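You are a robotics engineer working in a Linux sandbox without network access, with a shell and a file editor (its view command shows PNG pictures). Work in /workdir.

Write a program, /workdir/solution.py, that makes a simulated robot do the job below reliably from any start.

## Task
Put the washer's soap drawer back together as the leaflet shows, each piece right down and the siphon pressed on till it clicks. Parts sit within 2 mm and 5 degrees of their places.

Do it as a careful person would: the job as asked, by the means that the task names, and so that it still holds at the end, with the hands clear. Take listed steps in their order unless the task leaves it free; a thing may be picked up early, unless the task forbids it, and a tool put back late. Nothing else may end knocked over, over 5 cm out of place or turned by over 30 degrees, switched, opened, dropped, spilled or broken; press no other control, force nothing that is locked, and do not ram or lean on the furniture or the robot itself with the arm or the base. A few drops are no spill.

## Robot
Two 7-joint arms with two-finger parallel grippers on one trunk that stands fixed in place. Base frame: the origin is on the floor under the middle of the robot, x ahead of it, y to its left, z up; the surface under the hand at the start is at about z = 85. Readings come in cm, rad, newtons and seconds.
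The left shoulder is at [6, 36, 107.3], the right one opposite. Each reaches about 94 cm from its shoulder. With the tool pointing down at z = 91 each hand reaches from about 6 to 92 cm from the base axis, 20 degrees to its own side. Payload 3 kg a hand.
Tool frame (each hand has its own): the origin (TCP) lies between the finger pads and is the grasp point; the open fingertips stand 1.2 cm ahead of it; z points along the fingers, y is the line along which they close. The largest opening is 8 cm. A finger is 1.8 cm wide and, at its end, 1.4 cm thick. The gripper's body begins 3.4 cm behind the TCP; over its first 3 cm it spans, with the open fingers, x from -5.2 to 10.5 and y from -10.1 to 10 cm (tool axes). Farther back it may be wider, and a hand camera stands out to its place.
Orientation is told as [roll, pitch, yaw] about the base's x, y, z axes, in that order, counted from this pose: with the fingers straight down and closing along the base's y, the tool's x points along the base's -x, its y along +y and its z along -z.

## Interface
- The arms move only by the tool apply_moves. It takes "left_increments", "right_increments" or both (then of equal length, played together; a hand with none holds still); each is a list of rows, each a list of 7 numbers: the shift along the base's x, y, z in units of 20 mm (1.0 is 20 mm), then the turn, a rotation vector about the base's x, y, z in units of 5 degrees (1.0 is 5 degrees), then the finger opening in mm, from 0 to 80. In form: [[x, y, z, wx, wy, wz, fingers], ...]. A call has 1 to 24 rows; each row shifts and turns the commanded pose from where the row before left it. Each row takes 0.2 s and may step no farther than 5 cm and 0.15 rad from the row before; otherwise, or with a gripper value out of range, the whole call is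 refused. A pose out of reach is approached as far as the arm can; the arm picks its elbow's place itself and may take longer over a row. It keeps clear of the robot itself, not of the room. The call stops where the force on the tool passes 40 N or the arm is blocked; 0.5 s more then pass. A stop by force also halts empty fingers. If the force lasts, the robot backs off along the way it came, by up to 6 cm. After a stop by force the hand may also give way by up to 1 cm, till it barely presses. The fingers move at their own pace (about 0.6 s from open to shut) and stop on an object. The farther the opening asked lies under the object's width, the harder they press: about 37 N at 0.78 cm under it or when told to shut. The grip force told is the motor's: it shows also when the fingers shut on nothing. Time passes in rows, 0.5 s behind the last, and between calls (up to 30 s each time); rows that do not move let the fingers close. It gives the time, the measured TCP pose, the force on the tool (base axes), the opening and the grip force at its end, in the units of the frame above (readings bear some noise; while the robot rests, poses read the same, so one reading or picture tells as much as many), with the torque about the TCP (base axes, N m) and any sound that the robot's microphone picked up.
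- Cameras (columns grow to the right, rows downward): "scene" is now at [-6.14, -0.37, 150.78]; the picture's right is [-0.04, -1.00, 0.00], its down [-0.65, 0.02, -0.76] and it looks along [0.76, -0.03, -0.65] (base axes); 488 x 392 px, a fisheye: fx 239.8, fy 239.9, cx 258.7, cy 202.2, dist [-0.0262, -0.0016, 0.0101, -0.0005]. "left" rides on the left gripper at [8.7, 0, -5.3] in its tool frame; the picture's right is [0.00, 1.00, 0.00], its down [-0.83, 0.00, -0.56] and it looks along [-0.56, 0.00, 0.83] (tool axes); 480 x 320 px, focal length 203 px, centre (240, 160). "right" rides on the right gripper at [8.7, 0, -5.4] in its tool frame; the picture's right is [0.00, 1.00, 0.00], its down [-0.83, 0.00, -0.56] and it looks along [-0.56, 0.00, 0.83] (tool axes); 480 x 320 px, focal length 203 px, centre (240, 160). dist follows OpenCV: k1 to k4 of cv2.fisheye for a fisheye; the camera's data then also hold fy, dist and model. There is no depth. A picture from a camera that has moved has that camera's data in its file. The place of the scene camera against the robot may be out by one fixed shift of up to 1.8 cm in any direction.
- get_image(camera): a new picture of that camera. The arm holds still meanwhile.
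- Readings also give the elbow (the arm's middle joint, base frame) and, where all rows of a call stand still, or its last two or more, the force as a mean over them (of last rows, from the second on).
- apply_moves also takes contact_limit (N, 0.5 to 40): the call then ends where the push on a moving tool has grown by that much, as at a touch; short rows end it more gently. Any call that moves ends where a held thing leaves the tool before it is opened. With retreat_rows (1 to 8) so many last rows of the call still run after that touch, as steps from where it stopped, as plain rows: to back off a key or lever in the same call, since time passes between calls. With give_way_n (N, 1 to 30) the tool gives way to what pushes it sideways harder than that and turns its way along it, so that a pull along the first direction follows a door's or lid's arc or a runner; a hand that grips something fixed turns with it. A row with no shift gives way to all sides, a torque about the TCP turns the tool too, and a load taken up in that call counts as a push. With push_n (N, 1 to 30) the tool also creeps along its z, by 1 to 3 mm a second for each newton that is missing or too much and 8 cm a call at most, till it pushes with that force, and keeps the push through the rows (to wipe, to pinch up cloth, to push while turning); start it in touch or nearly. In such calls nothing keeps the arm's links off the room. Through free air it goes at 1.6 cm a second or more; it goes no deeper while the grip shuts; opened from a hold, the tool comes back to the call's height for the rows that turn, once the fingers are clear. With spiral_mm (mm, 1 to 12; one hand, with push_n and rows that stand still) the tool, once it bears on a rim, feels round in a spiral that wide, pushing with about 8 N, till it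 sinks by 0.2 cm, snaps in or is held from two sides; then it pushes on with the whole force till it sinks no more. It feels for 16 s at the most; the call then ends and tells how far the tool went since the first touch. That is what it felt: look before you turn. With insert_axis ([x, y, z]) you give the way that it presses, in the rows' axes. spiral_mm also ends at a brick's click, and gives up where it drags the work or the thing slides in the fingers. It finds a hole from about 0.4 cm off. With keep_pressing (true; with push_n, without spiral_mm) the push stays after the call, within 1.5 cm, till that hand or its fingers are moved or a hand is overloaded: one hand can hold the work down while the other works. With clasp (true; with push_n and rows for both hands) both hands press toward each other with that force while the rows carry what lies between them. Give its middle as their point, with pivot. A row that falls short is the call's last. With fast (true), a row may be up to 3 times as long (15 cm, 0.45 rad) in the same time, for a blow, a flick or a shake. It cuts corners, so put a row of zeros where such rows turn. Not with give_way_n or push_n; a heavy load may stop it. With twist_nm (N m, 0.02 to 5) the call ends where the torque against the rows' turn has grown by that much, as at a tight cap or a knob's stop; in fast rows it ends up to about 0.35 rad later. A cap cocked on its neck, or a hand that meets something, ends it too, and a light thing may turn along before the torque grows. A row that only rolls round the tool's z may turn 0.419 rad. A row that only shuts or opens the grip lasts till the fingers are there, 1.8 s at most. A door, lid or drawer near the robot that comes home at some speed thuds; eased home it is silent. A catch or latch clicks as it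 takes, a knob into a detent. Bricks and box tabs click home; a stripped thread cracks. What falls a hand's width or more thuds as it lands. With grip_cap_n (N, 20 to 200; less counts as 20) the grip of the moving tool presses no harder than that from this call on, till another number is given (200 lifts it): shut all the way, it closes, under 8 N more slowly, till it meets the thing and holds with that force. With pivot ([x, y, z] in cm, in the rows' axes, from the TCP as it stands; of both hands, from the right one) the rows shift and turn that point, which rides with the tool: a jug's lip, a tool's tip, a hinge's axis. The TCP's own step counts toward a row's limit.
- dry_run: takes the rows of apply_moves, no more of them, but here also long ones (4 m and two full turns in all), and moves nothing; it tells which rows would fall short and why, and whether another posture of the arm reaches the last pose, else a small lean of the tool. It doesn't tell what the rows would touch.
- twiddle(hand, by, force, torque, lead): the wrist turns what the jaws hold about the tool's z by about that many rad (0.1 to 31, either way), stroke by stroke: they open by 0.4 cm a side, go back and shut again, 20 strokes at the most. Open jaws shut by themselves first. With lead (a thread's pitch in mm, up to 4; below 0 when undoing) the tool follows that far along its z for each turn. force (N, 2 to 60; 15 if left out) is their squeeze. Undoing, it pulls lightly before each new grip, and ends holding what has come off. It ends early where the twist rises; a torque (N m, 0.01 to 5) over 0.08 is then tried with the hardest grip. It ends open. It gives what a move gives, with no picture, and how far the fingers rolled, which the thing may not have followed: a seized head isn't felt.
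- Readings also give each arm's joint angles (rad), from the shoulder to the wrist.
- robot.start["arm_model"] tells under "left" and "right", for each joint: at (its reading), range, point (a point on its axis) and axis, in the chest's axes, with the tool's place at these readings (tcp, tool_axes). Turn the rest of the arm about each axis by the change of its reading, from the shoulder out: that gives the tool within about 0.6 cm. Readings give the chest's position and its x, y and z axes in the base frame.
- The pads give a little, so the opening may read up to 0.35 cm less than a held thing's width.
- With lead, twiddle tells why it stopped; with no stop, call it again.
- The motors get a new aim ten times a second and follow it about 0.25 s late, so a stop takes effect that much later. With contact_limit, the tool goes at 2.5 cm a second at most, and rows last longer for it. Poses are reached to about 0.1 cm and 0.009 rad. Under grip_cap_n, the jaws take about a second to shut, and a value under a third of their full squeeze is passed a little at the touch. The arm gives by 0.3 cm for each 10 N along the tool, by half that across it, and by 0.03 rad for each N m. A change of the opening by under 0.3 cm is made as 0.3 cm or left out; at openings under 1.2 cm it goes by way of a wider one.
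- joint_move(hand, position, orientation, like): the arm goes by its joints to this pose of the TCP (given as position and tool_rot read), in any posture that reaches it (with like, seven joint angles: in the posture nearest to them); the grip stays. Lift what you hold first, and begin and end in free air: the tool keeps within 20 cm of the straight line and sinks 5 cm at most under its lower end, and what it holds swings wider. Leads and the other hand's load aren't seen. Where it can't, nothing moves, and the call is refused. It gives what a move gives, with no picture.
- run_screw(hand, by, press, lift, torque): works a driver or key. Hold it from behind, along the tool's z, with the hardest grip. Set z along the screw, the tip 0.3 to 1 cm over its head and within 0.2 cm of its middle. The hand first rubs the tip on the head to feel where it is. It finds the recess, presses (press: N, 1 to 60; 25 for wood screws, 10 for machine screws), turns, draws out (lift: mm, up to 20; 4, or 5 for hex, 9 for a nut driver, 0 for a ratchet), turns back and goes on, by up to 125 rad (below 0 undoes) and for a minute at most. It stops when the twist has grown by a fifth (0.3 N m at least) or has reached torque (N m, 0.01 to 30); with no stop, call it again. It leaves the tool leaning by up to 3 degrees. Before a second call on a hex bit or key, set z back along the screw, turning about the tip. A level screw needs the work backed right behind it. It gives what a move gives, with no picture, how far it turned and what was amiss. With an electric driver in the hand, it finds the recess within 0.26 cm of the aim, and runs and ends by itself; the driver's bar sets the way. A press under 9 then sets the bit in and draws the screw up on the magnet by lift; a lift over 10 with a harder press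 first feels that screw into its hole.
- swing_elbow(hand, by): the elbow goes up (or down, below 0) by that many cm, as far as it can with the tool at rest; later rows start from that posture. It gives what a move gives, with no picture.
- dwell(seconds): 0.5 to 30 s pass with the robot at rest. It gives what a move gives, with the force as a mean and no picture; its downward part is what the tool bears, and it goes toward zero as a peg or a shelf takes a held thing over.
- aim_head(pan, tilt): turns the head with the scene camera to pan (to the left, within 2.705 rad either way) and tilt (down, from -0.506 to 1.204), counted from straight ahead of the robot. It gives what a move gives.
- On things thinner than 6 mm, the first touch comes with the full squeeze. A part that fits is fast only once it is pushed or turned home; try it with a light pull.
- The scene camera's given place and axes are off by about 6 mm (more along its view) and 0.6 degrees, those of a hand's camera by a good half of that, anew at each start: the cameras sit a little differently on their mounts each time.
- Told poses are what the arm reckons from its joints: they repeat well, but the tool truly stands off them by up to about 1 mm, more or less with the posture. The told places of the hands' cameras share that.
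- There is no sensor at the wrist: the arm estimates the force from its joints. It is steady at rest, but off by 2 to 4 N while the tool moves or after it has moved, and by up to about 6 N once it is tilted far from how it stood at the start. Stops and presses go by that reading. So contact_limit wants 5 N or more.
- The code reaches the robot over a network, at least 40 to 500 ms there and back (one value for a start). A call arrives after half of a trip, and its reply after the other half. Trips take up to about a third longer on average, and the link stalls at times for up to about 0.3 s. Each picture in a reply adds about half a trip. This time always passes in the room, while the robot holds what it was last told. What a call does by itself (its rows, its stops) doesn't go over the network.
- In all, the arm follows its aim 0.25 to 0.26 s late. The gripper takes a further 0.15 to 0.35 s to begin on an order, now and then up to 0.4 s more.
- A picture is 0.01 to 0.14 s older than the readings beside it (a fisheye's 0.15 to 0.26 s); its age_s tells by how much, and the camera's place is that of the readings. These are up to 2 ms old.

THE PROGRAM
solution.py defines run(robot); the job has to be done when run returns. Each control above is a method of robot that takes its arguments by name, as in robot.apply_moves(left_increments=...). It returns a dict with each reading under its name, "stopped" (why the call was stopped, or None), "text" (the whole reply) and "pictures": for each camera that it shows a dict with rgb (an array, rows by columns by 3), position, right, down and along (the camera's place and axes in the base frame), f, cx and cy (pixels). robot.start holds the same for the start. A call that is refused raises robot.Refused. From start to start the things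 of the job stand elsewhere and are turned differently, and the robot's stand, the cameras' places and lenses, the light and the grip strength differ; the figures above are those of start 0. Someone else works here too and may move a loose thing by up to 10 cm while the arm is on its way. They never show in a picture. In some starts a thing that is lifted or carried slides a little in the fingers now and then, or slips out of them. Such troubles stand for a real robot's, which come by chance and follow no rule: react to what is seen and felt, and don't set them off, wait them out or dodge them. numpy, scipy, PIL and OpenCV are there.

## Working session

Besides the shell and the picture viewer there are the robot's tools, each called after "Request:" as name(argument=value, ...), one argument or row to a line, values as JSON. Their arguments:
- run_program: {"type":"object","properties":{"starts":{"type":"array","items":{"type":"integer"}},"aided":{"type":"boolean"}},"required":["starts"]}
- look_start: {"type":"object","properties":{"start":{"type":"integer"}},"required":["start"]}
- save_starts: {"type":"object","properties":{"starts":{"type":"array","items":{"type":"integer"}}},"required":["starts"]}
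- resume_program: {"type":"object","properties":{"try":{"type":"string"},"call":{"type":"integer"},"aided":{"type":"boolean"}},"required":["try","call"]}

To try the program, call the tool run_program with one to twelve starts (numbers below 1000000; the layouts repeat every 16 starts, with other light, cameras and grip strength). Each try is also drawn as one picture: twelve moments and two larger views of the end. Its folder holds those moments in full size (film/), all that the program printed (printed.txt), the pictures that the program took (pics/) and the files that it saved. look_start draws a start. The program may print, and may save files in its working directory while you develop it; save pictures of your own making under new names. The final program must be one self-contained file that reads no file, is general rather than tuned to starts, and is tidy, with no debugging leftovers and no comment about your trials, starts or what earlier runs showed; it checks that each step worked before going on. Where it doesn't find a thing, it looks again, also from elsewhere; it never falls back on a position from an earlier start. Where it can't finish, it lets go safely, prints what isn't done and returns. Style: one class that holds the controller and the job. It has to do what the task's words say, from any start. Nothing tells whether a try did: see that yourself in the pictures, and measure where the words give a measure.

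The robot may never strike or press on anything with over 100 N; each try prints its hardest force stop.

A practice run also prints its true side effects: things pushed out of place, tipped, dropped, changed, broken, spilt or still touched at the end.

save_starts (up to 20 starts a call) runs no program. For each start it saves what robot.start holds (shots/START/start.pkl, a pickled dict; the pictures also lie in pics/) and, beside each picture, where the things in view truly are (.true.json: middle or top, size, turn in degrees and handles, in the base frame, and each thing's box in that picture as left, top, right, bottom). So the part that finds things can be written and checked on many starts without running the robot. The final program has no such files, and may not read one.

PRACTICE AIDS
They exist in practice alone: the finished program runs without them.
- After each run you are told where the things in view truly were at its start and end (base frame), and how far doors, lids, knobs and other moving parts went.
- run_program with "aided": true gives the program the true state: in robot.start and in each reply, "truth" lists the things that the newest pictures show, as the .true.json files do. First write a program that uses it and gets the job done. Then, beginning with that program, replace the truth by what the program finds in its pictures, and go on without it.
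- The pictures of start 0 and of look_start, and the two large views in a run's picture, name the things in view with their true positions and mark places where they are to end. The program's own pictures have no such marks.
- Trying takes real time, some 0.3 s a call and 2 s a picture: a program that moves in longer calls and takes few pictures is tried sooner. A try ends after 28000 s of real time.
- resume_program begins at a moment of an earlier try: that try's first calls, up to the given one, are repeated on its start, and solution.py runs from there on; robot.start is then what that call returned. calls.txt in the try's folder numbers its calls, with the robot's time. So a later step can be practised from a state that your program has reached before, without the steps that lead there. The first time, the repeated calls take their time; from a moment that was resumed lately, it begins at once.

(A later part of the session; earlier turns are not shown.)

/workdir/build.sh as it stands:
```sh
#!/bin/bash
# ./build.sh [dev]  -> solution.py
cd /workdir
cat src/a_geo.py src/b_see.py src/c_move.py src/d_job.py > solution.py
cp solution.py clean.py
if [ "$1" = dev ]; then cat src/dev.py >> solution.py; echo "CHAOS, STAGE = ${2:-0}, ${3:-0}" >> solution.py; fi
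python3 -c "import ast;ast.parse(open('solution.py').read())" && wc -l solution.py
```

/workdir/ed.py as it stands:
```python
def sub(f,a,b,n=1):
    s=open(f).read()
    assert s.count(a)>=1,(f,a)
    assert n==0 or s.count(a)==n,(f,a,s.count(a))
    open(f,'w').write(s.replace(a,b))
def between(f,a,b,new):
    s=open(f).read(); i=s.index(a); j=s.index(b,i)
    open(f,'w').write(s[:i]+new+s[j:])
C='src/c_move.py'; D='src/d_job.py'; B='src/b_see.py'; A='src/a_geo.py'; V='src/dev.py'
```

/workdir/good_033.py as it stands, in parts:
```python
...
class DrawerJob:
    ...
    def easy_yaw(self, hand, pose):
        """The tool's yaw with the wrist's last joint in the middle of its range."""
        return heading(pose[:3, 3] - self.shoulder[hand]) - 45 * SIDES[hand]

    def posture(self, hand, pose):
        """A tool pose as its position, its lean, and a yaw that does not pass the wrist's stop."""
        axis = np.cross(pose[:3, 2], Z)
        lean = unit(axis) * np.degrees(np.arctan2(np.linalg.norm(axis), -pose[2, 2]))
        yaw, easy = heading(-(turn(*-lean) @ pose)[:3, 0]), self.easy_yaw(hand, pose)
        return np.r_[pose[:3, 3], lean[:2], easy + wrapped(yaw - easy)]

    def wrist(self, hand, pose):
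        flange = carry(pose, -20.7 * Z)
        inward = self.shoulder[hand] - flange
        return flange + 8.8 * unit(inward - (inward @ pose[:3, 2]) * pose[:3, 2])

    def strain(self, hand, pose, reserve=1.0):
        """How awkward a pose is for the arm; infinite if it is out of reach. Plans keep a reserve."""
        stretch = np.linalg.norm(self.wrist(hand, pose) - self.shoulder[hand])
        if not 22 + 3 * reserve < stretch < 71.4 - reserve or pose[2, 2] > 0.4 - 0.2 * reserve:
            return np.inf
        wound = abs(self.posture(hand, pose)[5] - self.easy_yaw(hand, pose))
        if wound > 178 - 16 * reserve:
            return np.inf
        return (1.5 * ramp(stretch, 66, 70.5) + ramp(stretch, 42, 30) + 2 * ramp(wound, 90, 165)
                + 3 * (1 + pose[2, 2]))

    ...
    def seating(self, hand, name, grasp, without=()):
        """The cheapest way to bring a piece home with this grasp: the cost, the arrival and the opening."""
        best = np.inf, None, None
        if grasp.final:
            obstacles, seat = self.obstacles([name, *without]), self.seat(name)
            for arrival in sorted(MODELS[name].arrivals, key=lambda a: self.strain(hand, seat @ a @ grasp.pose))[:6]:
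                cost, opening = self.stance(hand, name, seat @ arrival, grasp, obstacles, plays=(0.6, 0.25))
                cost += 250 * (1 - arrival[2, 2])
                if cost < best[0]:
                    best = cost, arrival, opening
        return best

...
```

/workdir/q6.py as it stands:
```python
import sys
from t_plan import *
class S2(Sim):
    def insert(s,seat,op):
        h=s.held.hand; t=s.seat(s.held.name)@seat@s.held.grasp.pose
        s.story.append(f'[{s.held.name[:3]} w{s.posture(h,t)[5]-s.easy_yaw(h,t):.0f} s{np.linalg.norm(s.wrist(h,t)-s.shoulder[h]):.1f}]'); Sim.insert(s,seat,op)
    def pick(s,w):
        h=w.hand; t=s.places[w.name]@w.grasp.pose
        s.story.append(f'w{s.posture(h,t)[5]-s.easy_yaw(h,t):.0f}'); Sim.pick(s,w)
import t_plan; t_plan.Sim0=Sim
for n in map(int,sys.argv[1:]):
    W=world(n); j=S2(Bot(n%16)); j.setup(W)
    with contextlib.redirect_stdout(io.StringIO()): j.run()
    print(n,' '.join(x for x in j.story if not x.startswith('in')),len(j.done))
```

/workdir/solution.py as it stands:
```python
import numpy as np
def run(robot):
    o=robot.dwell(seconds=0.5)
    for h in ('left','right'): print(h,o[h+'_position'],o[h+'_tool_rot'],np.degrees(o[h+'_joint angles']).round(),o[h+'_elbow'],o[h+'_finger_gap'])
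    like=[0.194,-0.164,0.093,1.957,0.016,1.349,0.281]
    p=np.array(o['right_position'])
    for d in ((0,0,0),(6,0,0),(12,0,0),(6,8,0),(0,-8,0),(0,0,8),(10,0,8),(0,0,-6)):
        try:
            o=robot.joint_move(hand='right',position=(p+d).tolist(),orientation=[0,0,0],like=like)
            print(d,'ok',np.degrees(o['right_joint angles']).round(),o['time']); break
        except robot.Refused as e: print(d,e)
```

```bash
cd /workdir && cat plan_before.txt | cut -c1-220; cat t21.py; cat ev.sh dv.sh
```

```text
0 [55.5 -4. ]  10s sip-l(1.8,2.9) HO cov-r(0.8,1.7) fro-l(1.6,0.2) |  OK
1 [80.5  6. ]  6s sip-r(1.8,1.4) HO cov-r(0.8,0.6) ASIDE cov-r(5.1,2.8) HO fro-l(1.6,0.1) |  OK
2 [70.5  6. ]  6s sip-r(1.8,1.8) HO cov-r(0.8,0.0) fro-l(1.6,0.0) |  OK
3 [70.5 -4. ]  10s sip-r(6.8,1.4) ASIDE sip-r(1.8,0.5) HO cov-r(0.8,0.0) fro-l(1.6,0.0) |  OK
4 [65.5 -9. ]  6s sip-r(1.8,3.4) HO cov-r(0.8,0.0) fro-l(1.6,0.0) |  OK
5 [65.5  6. ]  9s sip-r(1.8,2.5) HO cov-r(0.8,0.0) fro-l(1.6,0.0) |  OK
6 [70.5 -4. ]  14s sip-r(1.4,4.2) ASIDE sip-r(1.8,1.2) HO cov-r(0.8,0.4) fro-l(2.5,5.4) |  OK
7 [70.5  1. ]  6s sip-r(2.3,7.6) HO cov-r(0.8,1.2) fro-l(1.6,0.0) |  OK
8 [70.5  6. ]  8s sip-r(1.8,4.4) HO cov-r(0.8,0.0) fro-l(1.6,0.0) |  OK
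9 [70.5  1. ]  7s sip-r(1.8,1.2) HO cov-r(5.1,2.2) HO fro-l(1.6,0.0) |  OK
10 [65.5  6. ]  10s fro-l(1.6,0.0) ASIDE sip-r(1.8,0.1) HO cov-r(0.8,0.0) fro-l(1.6,0.4) |  OK
11 [60.5  1. ]  7s sip-r(1.8,0.1) HO cov-r(0.8,0.6) fro-l(1.6,0.0) |  OK
12 [65.5 -4. ]  11s HO fro-l(1.6,0.0) ASIDE sip-r(4.3,8.8) HO cov-r(0.8,0.0) fro-l(1.6,0.3) |  OK
13 [65.5 -4. ]  37s SLIDE-sip-r([-0.  -5.5],side,5) sip-r(1.8,5.4) HO cov-r(0.8,1.3) fro-l(1.9,3.1) |  OK
14 [70.5 -4. ]  7s sip-r(1.8,2.7) HO cov-r(0.8,0.0) fro-l(1.6,0.1) |  OK
15 [65.5  1. ]  10s fro-l(1.6,0.8) ASIDE sip-l(1.8,2.0) HO cov-r(0.8,0.6) fro-l(1.6,0.3) |  OK

real	2m43.439s
user	2m43.424s
sys	0m0.039s
import sys,glob,pickle,numpy as np
from rp import NAMES
np.set_printoptions(precision=2,suppress=True,linewidth=200)
rows={k:[] for k in('gate','divider','siphon','cover','front')}
for r in sys.argv[1:]:
  for d in sorted(glob.glob('runs/%03d_start*'%int(r))):
    try: log=pickle.load(open(d+'/log.pkl','rb'))
    except Exception: continue
    if 'back together' not in open(d+'/dev.txt').read(): continue
    T={}
    for n,k,o in log:
        for t in o.get('truth') or []:
            if t['name'] in NAMES: T[NAMES[t['name']]]=t
    if len(T)<7: continue
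    s=T['shell']; c=np.array(s['centre'])
    # yaw of the shell from rounded values
    a=np.radians(s['yaw']+90); R=np.array([[np.cos(a),np.sin(a),0],[-np.sin(a),np.cos(a),0],[0,0,1]])
    for k in rows: rows[k].append(R@(np.array(T[k]['centre'])-c))
for k,v in rows.items():
    v=np.array(v); print(k,len(v),'mean',v.mean(0),'sd',v.std(0),'min',v.min(0),'max',v.max(0))
d=np.array(rows['cover'])-np.array(rows['siphon']); print('cover-siphon',d.mean(0),d.std(0),np.unique(d[:,1].round(1),return_counts=True))
#!/bin/bash
# ev.sh RUN [starts...] : events only
r=$(printf "%03d" $1); shift
for d in ${@:-$(ls -d /workdir/runs/${r}_start* | sed 's/.*start//' | sort -n)}; do
  echo "== $d: $(grep -h 'PICK\|HANDOVER\|INSERT\|ASIDE\|SEARCH\|SLIDE\|UNTWIST\|CHAOS\|Setback\|Giving\|Not done\|together\|Error' /workdir/runs/${r}_start$d/dev.txt | sed -E -e 's/^#([0-9]+) t=[0-9]+ (PICK|INSERT|SLIDE) (...)[a-z]* (.).*/\1\2-\3-\4/' -e 's/^#([0-9]+) t=[0-9]+ CHAOS drop (...)[a-z]* at/\1DROP-\2/' -e 's/^#([0-9]+) t=[0-9]+ ([A-Z]+).*/\1\2/' -e 's/Setback: (the )?(.*)\./(\2)/' -e 's/PICK-/P/; s/INSERT-/I/; s/HANDOVER/HO/; s/The drawer is back together./DONE/; s/has slipped out of the fingers/slip/' | tr '\n' ' ' | sed 's/  */ /g' | cut -c1-${W:-700})"
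done
#!/bin/bash
# dv.sh RUN START [from] [to]  : compact dev log
f=$(printf "/workdir/runs/%03d_start%d/dev.txt" $1 $2)
awk -v a=${3:-0} -v b=${4:-99999} '{ if (match($0,/#[0-9]+/)) n=substr($0,RSTART+1,RLENGTH-1)+0; if (n>=a && n<=b) print }' $f | sed -E -e 's/stopped in row ([0-9]*) \([a-z]* hand\): the force on the tool changed.*/TOUCH r\1/' -e 's/ age 0//' -e 's/ +/ /g; s/\[ /[/g; s/ \]/]/g' -e '/ fit |hold change|^ shell/s/\[[-0-9. ]*\] yaw/yaw/' -e 's/yaw /y/g; s/tilt /t/g; s/\| err/e/; s/hold change/hold/' | uniq | cut -c1-150
```

```bash
cd /workdir && cp good_033.py solution.py && python3 t21.py 14 15 19 28 30 31 2>&1 | tail -12; grep -n "arrivals" -A3 src/a_geo.py | head -60; ls runs | tail -15
```

```text
gate 49 mean [-2.36 -3.51  1.2 ] sd [0.05 0.05 0.  ] min [-2.5 -3.6  1.2] max [-2.24 -3.4   1.2 ]
divider 49 mean [2.97 0.03 1.2 ] sd [0.05 0.05 0.  ] min [ 2.9  -0.05  1.2 ] max [3.01 0.1  1.2 ]
siphon 49 mean [ 2.97 -7.18  1.5 ] sd [0.05 0.04 0.  ] min [ 2.87 -7.25  1.5 ] max [ 3.05 -7.1   1.5 ]
cover 49 mean [ 2.99 -5.15  3.11] sd [0.06 0.08 0.06] min [ 2.9 -5.3  3.1] max [ 3.1 -5.   3.5]
front 49 mean [-0.04 10.52  1.2 ] sd [0.08 0.05 0.  ] min [-0.2 10.4  1.2] max [ 0.17 10.61  1.2 ]
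cover-siphon [0.02 2.03 1.61] [0.06 0.08 0.06] (array([1.8, 1.9, 2. , 2.1]), array([ 2,  5, 19, 23]))
303:                 arrivals=[turn(), turn(z=180)], holder=shift(*holder, 0))
304-
305-
306-def siphon():
--
321:                 arrivals=[turn(z=spin) for spin in range(0, 360, 15)])
322-
323-
324-def cover():
--
342:                 arrivals=[turn_about((-2.3, 0, 0.62), y=-tilt) for tilt in (0, 4, 7, 10)])
343-
344-
345-def front():
--
361:                 grasps=grasps, seat=shift(0, 10.85, 0.15), entry=4.85, arrivals=[turn()])
362-
363-
364-def shell():
031_start329
031_start332
031_start333
032_start324
033_start4171
033_start4188
033_start4205
033_start4222
033_start4239
033_start4256
033_start4273
033_start4290
033_start4307
033_start4324
034_start4256
```

```bash
cd /workdir && sed -n 75,425p src/a_geo.py
```

```text
def levelled(pose, height):
    """The pose of a thing that stands flat at this height."""
    return shift(*pose[:2, 3], height) @ turn(z=heading(pose[:3, 0]))


def half_turned(pose, middle):
    """The pose turned by 180 degrees about the vertical through a point of its own."""
    return turn_about(carry(pose, middle), z=180) @ pose


def backed_off(tool, distance):
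    """A tool pose raised as nearly straight up as a thing between the fingers allows."""
    return shift(*distance * unit(Z - tool[2, 1] * tool[:3, 1])) @ tool


def ramp(value, low, high):
    return np.clip((value - low) / (high - low), 0, 1)


def spread(start, end, spacing=0.5):
    """Evenly spaced points on a line, and the line's direction at each."""
    start, end = np.array(start, float), np.array(end, float)
    count = max(1, round(np.linalg.norm(end - start) / spacing))
    points = start + (np.arange(count)[:, None] + 0.5) / count * (end - start)
    return points, np.tile(unit(end - start), (count, 1))


def box(xs, ys, zs, bevel=0.0, pose=np.eye(4)):
    """A solid, given by its corners and by the pose that they are counted from."""
    corners = np.array(list(product(xs, ys, zs)), float)
    if bevel:
        inward = bevel * np.sign(corners.mean(0) - corners)
        corners = np.vstack([corners + inward * (1 - np.eye(3)[k]) for k in range(3)])
    return corners, pose


def ring(radius, z, count=24):
    angles = np.arange(count) * 2 * np.pi / count
    return np.column_stack([radius * np.cos(angles), radius * np.sin(angles), np.full(count, z)])


def rod(radius, low, high, bevel=0.08):
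    rings = [ring(radius - bevel, low), ring(radius, low + bevel),
             ring(radius, high - bevel), ring(radius - bevel, high)]
    return np.vstack(rings), np.eye(4)


def boxes_round(solids):
    """The bounding boxes of solids, as their poses and their half sizes."""
    frames = [pose @ shift(*(points.min(0) + points.max(0)) / 2) for points, pose in solids]
    return np.array(frames), np.array([np.ptp(points, axis=0) / 2 for points, _ in solids])


def placed(pose, boxes):
    return pose @ boxes[0], boxes[1]


def joined(groups):
    groups = [(np.zeros((0, 4, 4)), np.zeros((0, 3)))] + list(groups)
    return tuple(np.concatenate(column) for column in zip(*groups))


def clearance(first, second):
    """How far two sets of boxes are apart at least, by separating axes; below 0 they overlap."""
    (frames_a, half_a), (frames_b, half_b) = first, second
    if not len(half_a) or not len(half_b):
        return np.inf
    relative = np.linalg.inv(frames_a)[:, None] @ frames_b[None]
    rot, offset = relative[..., :3, :3], relative[..., :3, 3]
    by_a = abs(offset) - half_a[:, None] - np.einsum("nmij,mj->nmi", abs(rot), half_b)
    by_b = (abs(np.einsum("nmij,nmi->nmj", rot, offset)) - half_b[None]
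            - np.einsum("nmij,ni->nmj", abs(rot), half_a))
    apart = np.maximum(by_a.max(2), by_b.max(2))
    a, b = np.nonzero(apart < 2.0)
    if len(a):
        rot, offset = rot[a, b], offset[a, b]
        lines = np.cross(np.eye(3)[None, :, None], rot.transpose(0, 2, 1)[:, None])
        lines = lines.reshape(-1, 9, 3)
        length = np.linalg.norm(lines, axis=2)
        by_edges = (abs(lines @ offset[..., None]) - abs(lines) @ half_a[a, :, None]
                    - abs(lines @ rot) @ half_b[b, :, None])[..., 0] / np.maximum(length, 1e-6)
        apart[a, b] = np.maximum(apart[a, b], np.where(length > 0.01, by_edges, -np.inf).max(1))
    return apart.min()


def in_the_way(boxes, eye, points, beyond=False):
    """Which rays from the eye meet a box before their point, or also beyond it."""
    rays = (points - eye).astype(np.float32)
    end = np.inf if beyond else 1 - 0.25 / np.linalg.norm(rays, axis=1)
    met = np.zeros(len(points), bool)
    for frame, half in zip(*boxes):
        rot = frame[:3, :3].astype(np.float32)
        start = (eye - frame[:3, 3]) @ rot
        pace = 1 / (rot.T @ rays.T + 1e-12)
        middle, span = -start[:, None] * pace, half[:, None] * abs(pace)
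        enter, leave = (middle - span).max(0), (middle + span).min(0)
        met |= (enter < leave) & (enter < end) & (leave > 0)
    return met


def pierces(hulls, eye, points):
    """Which endless rays from the eye through the points meet one of these convex solids."""
    met = np.zeros(len(points), bool)
    for planes in hulls:
        pace = (points - eye) @ planes[:, :3].T
        at = -(planes[:, :3] @ eye + planes[:, 3]) / np.where(pace == 0, 1e-12, pace)
        enter = np.where(pace < 0, at, 0).max(1)
        met |= enter < np.where(pace >= 0, at, np.inf).min(1)
    return met


# ---------------------------------------------------------------------------- models

# The robot: the side of each arm, and the hand in its tool frame.
SIDES = {"left": 1, "right": -1}
OTHER = {"left": "right", "right": "left"}
DOWN = turn(y=180)
FINGER = boxes_round([box((-0.9, 0.9), (0, 1.45), (-0.5, 1.2)), box((-1, 1), (0.8, 2.05), (-1.4, -0.5)),
                      box((-1.1, 1.1), (1, 2.65), (-3.6, -1.4))])
PALM = boxes_round([box((-2, 2), (-9.4, 9.4), (-4.6, -3.45)), box((-2.3, 2.3), (-10.1, 10.1), (-10.5, -4.4)),
                    box((-1.25, 1.25), (-1.5, 1.5), (-1.25, 1.25), pose=shift(9.2, 0, -6.6) @ turn(y=-34)),
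                    box((2, 8.5), (-1.4, 1.4), (-10, -7)), box((-5.3, -2), (-2, 2), (-8.2, -4.2)),
                    box((-4.6, 4.6), (-4.6, 4.6), (-27, -9.5)), box((4, 9.5), (-4, 4), (-19, -12.5))])
WIDE_OPEN, NEARLY_SHUT = 8.0, 1.3
FINGERTIP = box((-0.9, 0.9), (0, 1.45), (1.2,))[0]


def fingers(gap):
    return joined(placed(turn(z=way) @ shift(y=gap / 2), FINGER) for way in (0, 180))


def hand_boxes(pose, gap):
    return placed(pose, joined([fingers(gap), PALM]))


def gripping(pose, width):
    """The boxes of a hand whose fingers open and shut round a thing that wide."""
    return joined([hand_boxes(pose, min(width + 1.8, WIDE_OPEN)), placed(pose, fingers(width))])


def model(colour, solids, rests, lines=(), hole=None, bulk=None, grasps=(), leeway=2.0, **more):
    """A thing's solids and the points on its edges, each with the normals of its two faces.

    rests: the ways it can lie, each a turn and the height of its most telling cross section.
    lines: thin marks on it, each from a point to a point, and 1 if light or -1 if dark.
    hole: the middle, radius and depth of a round hole through a plate.
    bulk: the solids that stand for it when room is reckoned, if not its own.
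    leeway: the room that it is given while it is carried.
    """
    hulls, edges = [], []
    for points, _ in solids:
        hull = ConvexHull(points)
        hulls.append(np.unique(hull.equations.round(6), axis=0))
        for face, neighbours in enumerate(hull.neighbors):
            for other in neighbours[neighbours > face]:
                normals = hull.equations[[face, other], :3]
                if normals[0] @ normals[1] < 0.9999:
                    ends = points[np.intersect1d(hull.simplices[face], hull.simplices[other])]
                    if np.linalg.norm(ends[0] - ends[1]) > 0.19:
                        edges += [(*spot, normals, False) for spot in zip(*spread(*ends))]
    if hole:
        middle, radius, depth = hole
        for way, up in product(ring(1.0, 0.0), (-1, 1)):
            edges.append((middle + radius * way + up * depth / 2 * Z, np.cross(Z, way),
                          np.array([-way, up * Z]), True))
    points, along, normals, inner = map(np.array, zip(*edges))
    marks = [(*spot, sign) for start, end, sign in lines for spot in zip(*spread(start, end, 0.4))]
    boxes, corners = boxes_round(bulk or solids), np.vstack([corners for corners, _ in solids])
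    return Record(colour=colour, hulls=hulls, boxes=boxes, rests=rests, corners=corners,
                  middle=(corners.min(0) + corners.max(0)) / 2, leeway=leeway,
                  points=points, along=along, normals=normals, inner=inner,
                  marks=[np.array(column) for column in zip(*marks)],
                  grasps=[grasp for grasp in grasps if grasp.width < WIDE_OPEN - 0.5
                          and clearance(placed(grasp.pose, PALM), boxes) > 0.4], **more)


def pinches(tip, closing, approach, width, leans, cost=0.0, final=False, on_ground=False):
    """Grasps whose fingertips reach to tip, leaning about the closing line, both ways round.

    final: the piece can be fitted when held so. on_ground: the fingertips may touch the table."""
    grasps = []
    for lean, way in product(leans, (1, -1)):
        base = axes(way * np.array(closing), approach, tip)
        sin, cos = np.sin(np.radians(lean)), np.cos(np.radians(lean))
        pose = base @ shift(-0.35 * sin, 0, -1.2 * cos - 0.9 * abs(sin)) @ turn(y=lean)
        grasps.append(Record(pose=pose, width=width, final=final, on_ground=on_ground, cost=cost, becomes=None))
    return grasps


def askew(grasps, axis, angles):
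    """Grasps for tight places: turned about an axis, so that the jaws swing the piece into line."""
    return [Record(pose=turn_about(carry(grasp.pose, 0.35 * Z), *way * angle * axis) @ grasp.pose,
                   width=grasp.width / np.cos(np.radians(angle)) + 1.8 * np.tan(np.radians(angle)),
                   final=False, on_ground=grasp.on_ground, cost=grasp.cost + 2 + angle / 10, becomes=grasp)
            for grasp, angle, way in product(grasps, angles, (1, -1))]


LEANS = (0, -10, 10, -20, 20, -30, 30)
WIDE_LEANS = (0, -15, 15, -30, 30, -42, 42)
FEW_LEANS = (0, -25, 25)


def rim_pinches(rim, normal, width):
    """Grasps by the faces of a flat piece, from points of its rim that come with the way out there."""
    grasps = []
    for (edge, out), depth in product(rim, (1.4, 0.8)):
        straight = pinches(edge - depth * out, normal, -out, width, WIDE_LEANS, 3.5 - 1.5 * depth, final=out[2] > 0)
        grasps += straight + askew(straight[:2], np.cross(out, normal), (20, 40))
    return grasps


def plate(colour, width, slot, holder):
    """The gate or the divider: a flat piece with a tab, which goes into its slot either way round."""
    grasps = pinches((0, 0, 4.9), Y, -Z, 0.3, LEANS, final=True)
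    for side in (1, -1):
        grasps += pinches((0, 0.1 * side, 1.3), X, side * Y, width, (0,), on_ground=True)
        for z, closing, across in ((2.2, X, width), (3.3, Z, 6.6)):
            for leans, cost in (((0,), 2), ((-18, 18), 4), ((-32, 32), 7)):
                straight = pinches((0, 0.1 * side, z), closing, side * Y, across, leans, cost, on_ground=True)
                grasps += straight + askew(straight, Y, (15, 30))
    rim = [((0, 0, 6.6), Z)] + [((x, 0, 0), -Z) for x in (-1.3, 1.3)]
    rim += [((side * width / 2, 0, z), side * X) for side, z in product((1, -1), (0.9, 3.5))]
    grasps += rim_pinches(rim, Y, 0.3)
    return model(colour, [box((-width / 2, width / 2), (-0.15, 0.15), (0, 4.45)),
                          box((-1.08, 1.08), (-0.15, 0.15), (4.45, 6.6))],
                 rests=[(turn(x=90), 0.25)], grasps=grasps, seat=shift(*slot, 0.4), entry=4.6,
                 arrivals=[turn(), turn(z=180)], holder=shift(*holder, 0))


def siphon():
    """When it lies, its x axis is taken to point down."""
    grasps = pinches((0, 0, 5.1), Y, -Z, 1.4, WIDE_LEANS[:5], final=True)
    for z, width, cost in ((1.1, 1.8, 0), (2.4, 1.8, 1), (5.7, 1.4, 1)):
        straight = pinches((0.65, 0, z), Y, X, width, WIDE_LEANS, cost)
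        straight += pinches((0.3, 0, z), Y, X, width, (0,), cost + 1.5)
        grasps += straight + askew(straight, X, (15, 30, 45))
        for roll in (turn(z=-8), turn(z=8)):
            grasps += pinches(carry(roll, (0.38, 0, z)), roll[:3, 1], roll[:3, 0], width, WIDE_LEANS[:5], cost + 2)
    grasps += pinches((0.2, 0, 3.4), Z, X, 6.8, WIDE_LEANS, cost=1)
    parts = (0.88, 0, 3.4), (0.68, 3.3, 6.8)
    bulk = [box((-0.95 * radius, 0.95 * radius), (-0.4 * radius, 0.4 * radius), (low, high), pose=turn(z=spin))
            for (radius, low, high), spin in product(parts, (0, 60, 120))]
    return model("blue", [rod(*part) for part in parts], [(turn(y=90), 0.9), (turn(), 3.0)], bulk=bulk,
                 grasps=grasps, seat=shift(3.0, -7.2, 0.6), entry=3.0,
                 arrivals=[turn(z=spin) for spin in range(0, 360, 15)])


def cover():
    """It may droop in the fingers. It may arrive with its near edge first, and fall flat when let go."""
    grasps = pinches((0, 2.2, 1.1), X, -Z, 0.8, LEANS, final=True)
    grasps += pinches((0, 2.25, 1.35), Y, -Z, 3.3, LEANS, cost=1.5)
    for y in (-3.2, 3.2):
        grasps += pinches((0, y, 0.15), X, -Z, 5.1, LEANS, cost=2)
        for roll in (turn(y=-22), turn(y=22)):
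            grasps += pinches(carry(shift(0, y, 0.45) @ roll, 0.85 * Z), roll[:3, 0], roll[:3, 2], 4.8,
                              WIDE_LEANS[:5], cost=2, on_ground=True)
    rim = [((2.55 * side, y, 0.45), side * X) for side, y in product((1, -1), (-3.3, 0, 3.3))]
    rim += [((x, 4.75 * side, 0.45), side * Y) for side, x in product((1, -1), (-1.5, 1.5))]
    grasps += rim_pinches(rim, Z, 0.75)
    solids = [box((-2.55, 2.55), (-4.75, 4.75), (0.62, 0.84)), box((-1.9, 1.9), (-3.9, 4.3), (0, 0.62)),
              box((-2.23, 2.23), (-3.8, 4.5), (0.2, 0.62)), box((-1.68, 1.68), (-4.55, 4.75), (0.2, 0.62)),
              box((-0.4, 0.4), (0.6, 3.9), (0.8, 2.47), bevel=0.08)]
    rests = [(turn(), 0.8), (turn(y=180 - 37), 1.5), (turn(y=180 + 37), 1.5), (turn(x=197), 1.5)]
    return model("blue", solids, rests, hole=(np.array([0, -1.96, 0.73]), 0.83, 0.22),
                 grasps=grasps, seat=shift(3.0, -5.25, 4.38), entry=2.4, leeway=3.5,
                 arrivals=[turn_about((-2.3, 0, 0.62), y=-tilt) for tilt in (0, 4, 7, 10)])


def front():
    """It slides down on the shell's flange, by the rails on its back."""
    grasps = []
    for x in (0, -1.2, 1.2, -2.5, 2.5, -4.5, 4.5):
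        straight = pinches((x, 0, 5.6), Y, -Z, 1.6, LEANS, cost=abs(x) / 3, final=True)
        shallow = pinches((x, 0, 6.05), Y, -Z, 1.6, (0,), cost=abs(x) / 3 + 1, final=True)
        grasps += straight + shallow + askew(straight[:2], X, (8,)) + askew(shallow, X, (15, 22))
    for x in (-4.5, -2.0, 2.0, 4.5):
        for y, approach, cost in ((0.6, Y, 0), (0.15, Y, 1.5), (-0.9, -Y, 0), (-0.2, -Y, 1.5)):
            grasps += pinches((x, y, 3.5), Z, approach, 7.0, FEW_LEANS, cost + abs(x) / 4)
        grasps += pinches((x, 0, 1.7), Y, Z, 1.6, FEW_LEANS, cost=2)
        grasps += pinches((0.8 * x, -0.88, 5.02), Z, Y, 0.4, FEW_LEANS, cost=3 + abs(x) / 4)  # by the ledge
    solids = [box((-6.8, 6.8), (-0.8, 0.8), (0, 7), bevel=0.22),
              box((-6.6, -5.6), (-1.5, -0.7), (0, 5)), box((5.6, 6.6), (-1.5, -0.7), (0, 5)),
              box((-6.6, 6.6), (-1.5, -0.7), (4.85, 5.2))]
    return model("white", solids, [(turn(), 6.5), (turn(x=90), 2.0), (turn(x=-90), 1.4)],
                 grasps=grasps, seat=shift(0, 10.85, 0.15), entry=4.85, arrivals=[turn()])


def shell():
    """The drawer's body, with the siphon's post and the ribs of the two slots."""
    solids = [box((x - 0.1, x + 0.1), (-9.8, 9.8), (0.13, 5)) for x in (-5.37, 0.6, 5.37)]
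    solids += [box((-5.4, 5.4), (-9.98, -9.8), (0.13, 5)), box((-6.09, 6.09), (9.8, 9.98), (0.15, 4.93)),
               box((-5.3, 5.3), (-9.8, 9.8), (0.15, 0.38)), box((2.6, 3.4), (-7.6, -6.8), (0.3, 3.5))]
    lines = [((x - 0.65, y, 0.4), (x + 0.65, y, 0.4), -1) for x, y in ((3.0, 4.98), (-2.4, 4.34), (-2.4, 3.65))]
    lines.append(((0.56, -9, 4.97), (0.56, 9, 4.97), 1))
    ribs = [box((x - 0.25, x + 0.25), (y - 0.55, y + 0.55), (0.3, 4.8))
            for x, y in ((-5.05, -3.5), (0.25, -3.5), (0.95, 0), (5.05, 0))]
    grasps = pinches((-2.4, 9.89, 3.9), Y, -Z, 0.2, FEW_LEANS) + pinches((-5.37, 3.5, 3.9), X, -Z, 0.2, FEW_LEANS)
    return model("white", solids, [(turn(), 4.9)], lines, bulk=solids + ribs, grasps=grasps)


MODELS = {
    "mat": model("green", [box((-9.3, 9.3), (-27.8, 27.8), (-0.05, 0))], [(turn(), 0.02)]),
    "shell": shell(),
    "gate": plate("blue", 5.5, slot=(-2.4, -3.5), holder=(-5.2, 15.5)),
    "divider": plate("grey", 4.35, slot=(3.0, 0.0), holder=(3.3, 15.5)),
    "siphon": siphon(),
    "cover": cover(),
    "front": front(),
}
ORDER = ("gate", "divider", "siphon", "cover", "front")

# The workplace, counted from the middle of the kit board's mat.
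TABLE_HEIGHT = 85.0
BOARD_HEIGHT = 1.1
PASSING_HEIGHT = 8.5
CARRYING_HEIGHTS = (2.2, 3.6, 7.1)
GROUND = boxes_round([box((-60, 60), (-90, 90), (-9, -BOARD_HEIGHT)),
                      box((-9.5, 9.5), (-28, 28), (-9, 0))])
LEAFLET = boxes_round([box((0, 0.6), (-7, 35), (0, 30.6), pose=shift(10.3, 0, -1.1) @ turn(y=14.8)),
                       box((10.2, 22.5), (-7, 35), (-1.1, -0.7))])
OFF_TABLE = boxes_round([box((-200, -36), (-200, 200), (-2, -BOARD_HEIGHT))])
HOLDERS = boxes_round([box((x - 1.7, x + 1.7), (15.5 + y - 0.35, 15.5 + y + 0.35), (0, 1.4))
                       for x, y in product((-5.2, 3.3), (-0.55, 0.55))])
KEEP_OUT = boxes_round([box((26, 60), (-90, 90), (-2, 60)),      # shelf and machines along the wall
                        box((21.4, 26), (-45, -22), (-2, 16)),    # the cleaner
                        box((19.4, 22), (-45, -22), (-2, 6)),     # its knobs
                        box((21.4, 26), (-16.5, 90), (5, 36)),    # the press, and all behind the leaflet
                        box((19.8, 26), (-19, -7), (-2, 2.3)),    # the press's foot
                        box((-2, 29), (-2.2, 2.2), (-2.2, 2.2),   # the press's lever
                            pose=shift(13, -16, 36.4) @ turn(y=39)),
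                        box((16, 60), (-90, -45), (-2, 23)),      # till
                        box((-9, 4), (-90, -45), (-2, 2)),        # button tray
                        box((-8, -1), (30.7, 43.5), (-2, 3.2)),   # brush
                        box((-10, 60), (48, 90), (-2, 4)),        # soap and scale
                        box((16, 60), (37, 90), (-2, 20))])       # printer

HOVER = 6.5        # how far short of a grasp the hand stops to look
LOOKING_GAP = 4.0  # the least opening with which the fingers leave the view free
FULL_PUSH = 31.0   # newtons
WOUND_SHOULDER = 1.65, 2.5  # rad of the first joint, past which an empty and a laden arm are unwound
GLIMPSED, FOUND, SURE = 0.2, 0.35, 0.6  # shares of a thing's outline that the pictures bear out
HANDOVER_COST, FAILURE_COST, UNFIT = 4.0, 2.0, 100.0
AMISS = 0.5  # how far from its seat a piece has to be seen for the pictures to be sure of it
NUDGES = ((0, 0), (0, -0.13), (0, 0.13), (-0.15, 0), (0.15, 0), *product((-0.15, 0.15), (-0.13, 0.13)),
          (0, -0.25), (0, 0.25), (-0.28, 0), (0.28, 0))  # tried in turn where a piece catches
MISHAPS_PER_HOLD = MISSES_PER_PLACE = 3
STEPS_PER_PIECE = 48
```

```bash
cd /workdir && cat > p.py <<'EOF'
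from ed import *
sub(C,'''    def wrist(self, hand, pose):
''','''    def winding(self, hand, pose):
        """How many degrees the wrist's last joint is from the middle of its range."""
        return abs(self.posture(hand, pose)[5] - self.easy_yaw(hand, pose))

    def wrist(self, hand, pose):
''')
sub(C,'''        wound = abs(self.posture(hand, pose)[5] - self.easy_yaw(hand, pose))
''','''        wound = self.winding(hand, pose)
''')
sub(D,'''                if cost < best[0]:
                    best = cost, arrival, opening
''','''                if cost < best[0] and self.winding(hand, seat @ arrival @ grasp.pose) < FITTING_WINDING:
                    best = cost, arrival, opening
''')
sub(A,'''WOUND_SHOULDER = ''','''FITTING_WINDING = 150.0  # degrees; past that the wrist is too near its stop to lower a piece straight
WOUND_SHOULDER = ''')
EOF
PYTHONPATH=. python3 p.py && ./build.sh && cp good_033.py solution.py && time python3 q6.py 0 2 3 12 && time python3 t_plan.py 0 16 | cut -c1-200
```

```text
1744 solution.py
0 w74 gat-l(0.3,0.0) [gat w89 s56.5] w70 div-l(0.3,0.0) [div w83 s58.2] w-35 sip-l(1.8,2.9) HO [sip w-39 s55.1] w151 cov-r(0.8,1.7) [cov w17 s54.8] w-70 fro-l(1.6,0.2) [fro w77 s46.5] 5
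2 w59 gat-l(0.3,0.2) [gat w74 s59.4] w57 div-l(0.3,0.0) [div w70 s62.5] w27 sip-r(1.8,1.8) HO [sip w-75 s64.3] w69 cov-r(0.8,0.0) [cov w16 s65.7] w85 fro-l(1.6,0.0) [fro w63 s55.7] 5
3 w67 gat-l(0.3,0.0) [gat w81 s65.0] w65 div-l(0.3,0.2) [div w76 s64.6] w-56 sip-r(6.8,1.4) ASIDE w35 sip-r(1.8,0.5) HO [sip w-99 s66.6] w-2 cov-r(0.8,0.0) ASIDE w122 cov-r(0.8,1.2) [cov w23 s63.1] w82 fro-l(1.6,0.0) [fro w70 s59.5] 5
12 w71 gat-l(0.3,5.4) HO [gat w-71 s48.5] w66 fro-l(1.6,0.0) ASIDE w66 div-l(0.3,0.0) [div w78 s63.3] w-125 sip-r(4.3,8.8) HO [sip w38 s65.3] w-9 cov-r(0.8,0.0) ASIDE w120 cov-r(0.8,1.6) [cov w21 s58.5] w69 fro-l(1.6,0.3) [fro w72 s61.9] 5
0 [55.5 -4. ]  10s sip-l(1.8,2.9) HO cov-r(0.8,1.7) fro-l(1.6,0.2) |  OK
1 [80.5  6. ]  6s sip-r(1.8,1.4) HO cov-r(0.8,0.6) ASIDE cov-r(5.1,2.8) HO fro-l(1.6,0.1) |  OK
2 [70.5  6. ]  7s sip-r(1.8,1.8) HO cov-r(0.8,0.0) fro-l(1.6,0.0) |  OK
3 [70.5 -4. ]  13s sip-r(6.8,1.4) ASIDE sip-r(1.8,0.5) HO cov-r(0.8,0.0) ASIDE cov-r(0.8,1.2) fro-l(1.6,0.0) |  OK
4 [65.5 -9. ]  8s sip-r(1.8,3.4) HO cov-r(0.8,0.0) fro-l(1.6,0.0) |  OK
5 [65.5  6. ]  11s sip-r(1.8,2.5) HO cov-r(0.8,0.0) fro-l(1.6,0.0) |  OK
6 [70.5 -4. ]  15s sip-r(1.4,4.2) ASIDE sip-r(1.8,1.2) HO cov-r(0.8,0.4) fro-l(2.5,5.4) |  OK
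7 [70.5  1. ]  6s sip-r(2.3,7.6) HO cov-r(0.8,1.2) fro-l(1.6,0.0) |  OK
8 [70.5  6. ]  8s sip-r(1.8,4.4) HO cov-r(0.8,0.0) fro-l(1.6,0.0) |  OK
9 [70.5  1. ]  7s sip-r(1.8,1.2) HO cov-r(5.1,2.2) HO fro-l(1.6,0.0) |  OK
10 [65.5  6. ]  10s fro-l(1.6,0.0) ASIDE sip-r(1.8,0.1) HO cov-r(0.8,0.0) fro-l(1.6,0.4) |  OK
11 [60.5  1. ]  7s sip-r(1.8,0.1) HO cov-r(0.8,0.6) fro-l(1.6,0.0) |  OK
12 [65.5 -4. ]  13s HO fro-l(1.6,0.0) ASIDE sip-r(4.3,8.8) HO cov-r(0.8,0.0) ASIDE cov-r(0.8,1.6) fro-l(1.6,0.3) |  OK
13 [65.5 -4. ]  39s SLIDE-sip-r([-0.  -5.5],side,5) sip-r(1.8,5.4) HO cov-r(0.8,1.3) fro-l(1.9,3.1) |  OK
14 [70.5 -4. ]  8s sip-r(1.8,2.7) HO cov-r(0.8,0.0) fro-l(1.6,0.1) |  OK
15 [65.5  1. ]  11s fro-l(1.6,0.8) ASIDE sip-l(1.8,2.0) HO cov-r(0.8,0.6) fro-l(1.6,0.3) |  OK
real	0m40.085s
user	0m40.231s
sys	0m0.032s

real	2m59.676s
user	2m59.139s
sys	0m0.062s
```

```bash
cd /workdir && ./build.sh && cmp solution.py clean.py && awk 'length>120' solution.py | wc -l && cp solution.py cand_035.py && cp -r src src_v035
```

```text
1744 solution.py
0
```

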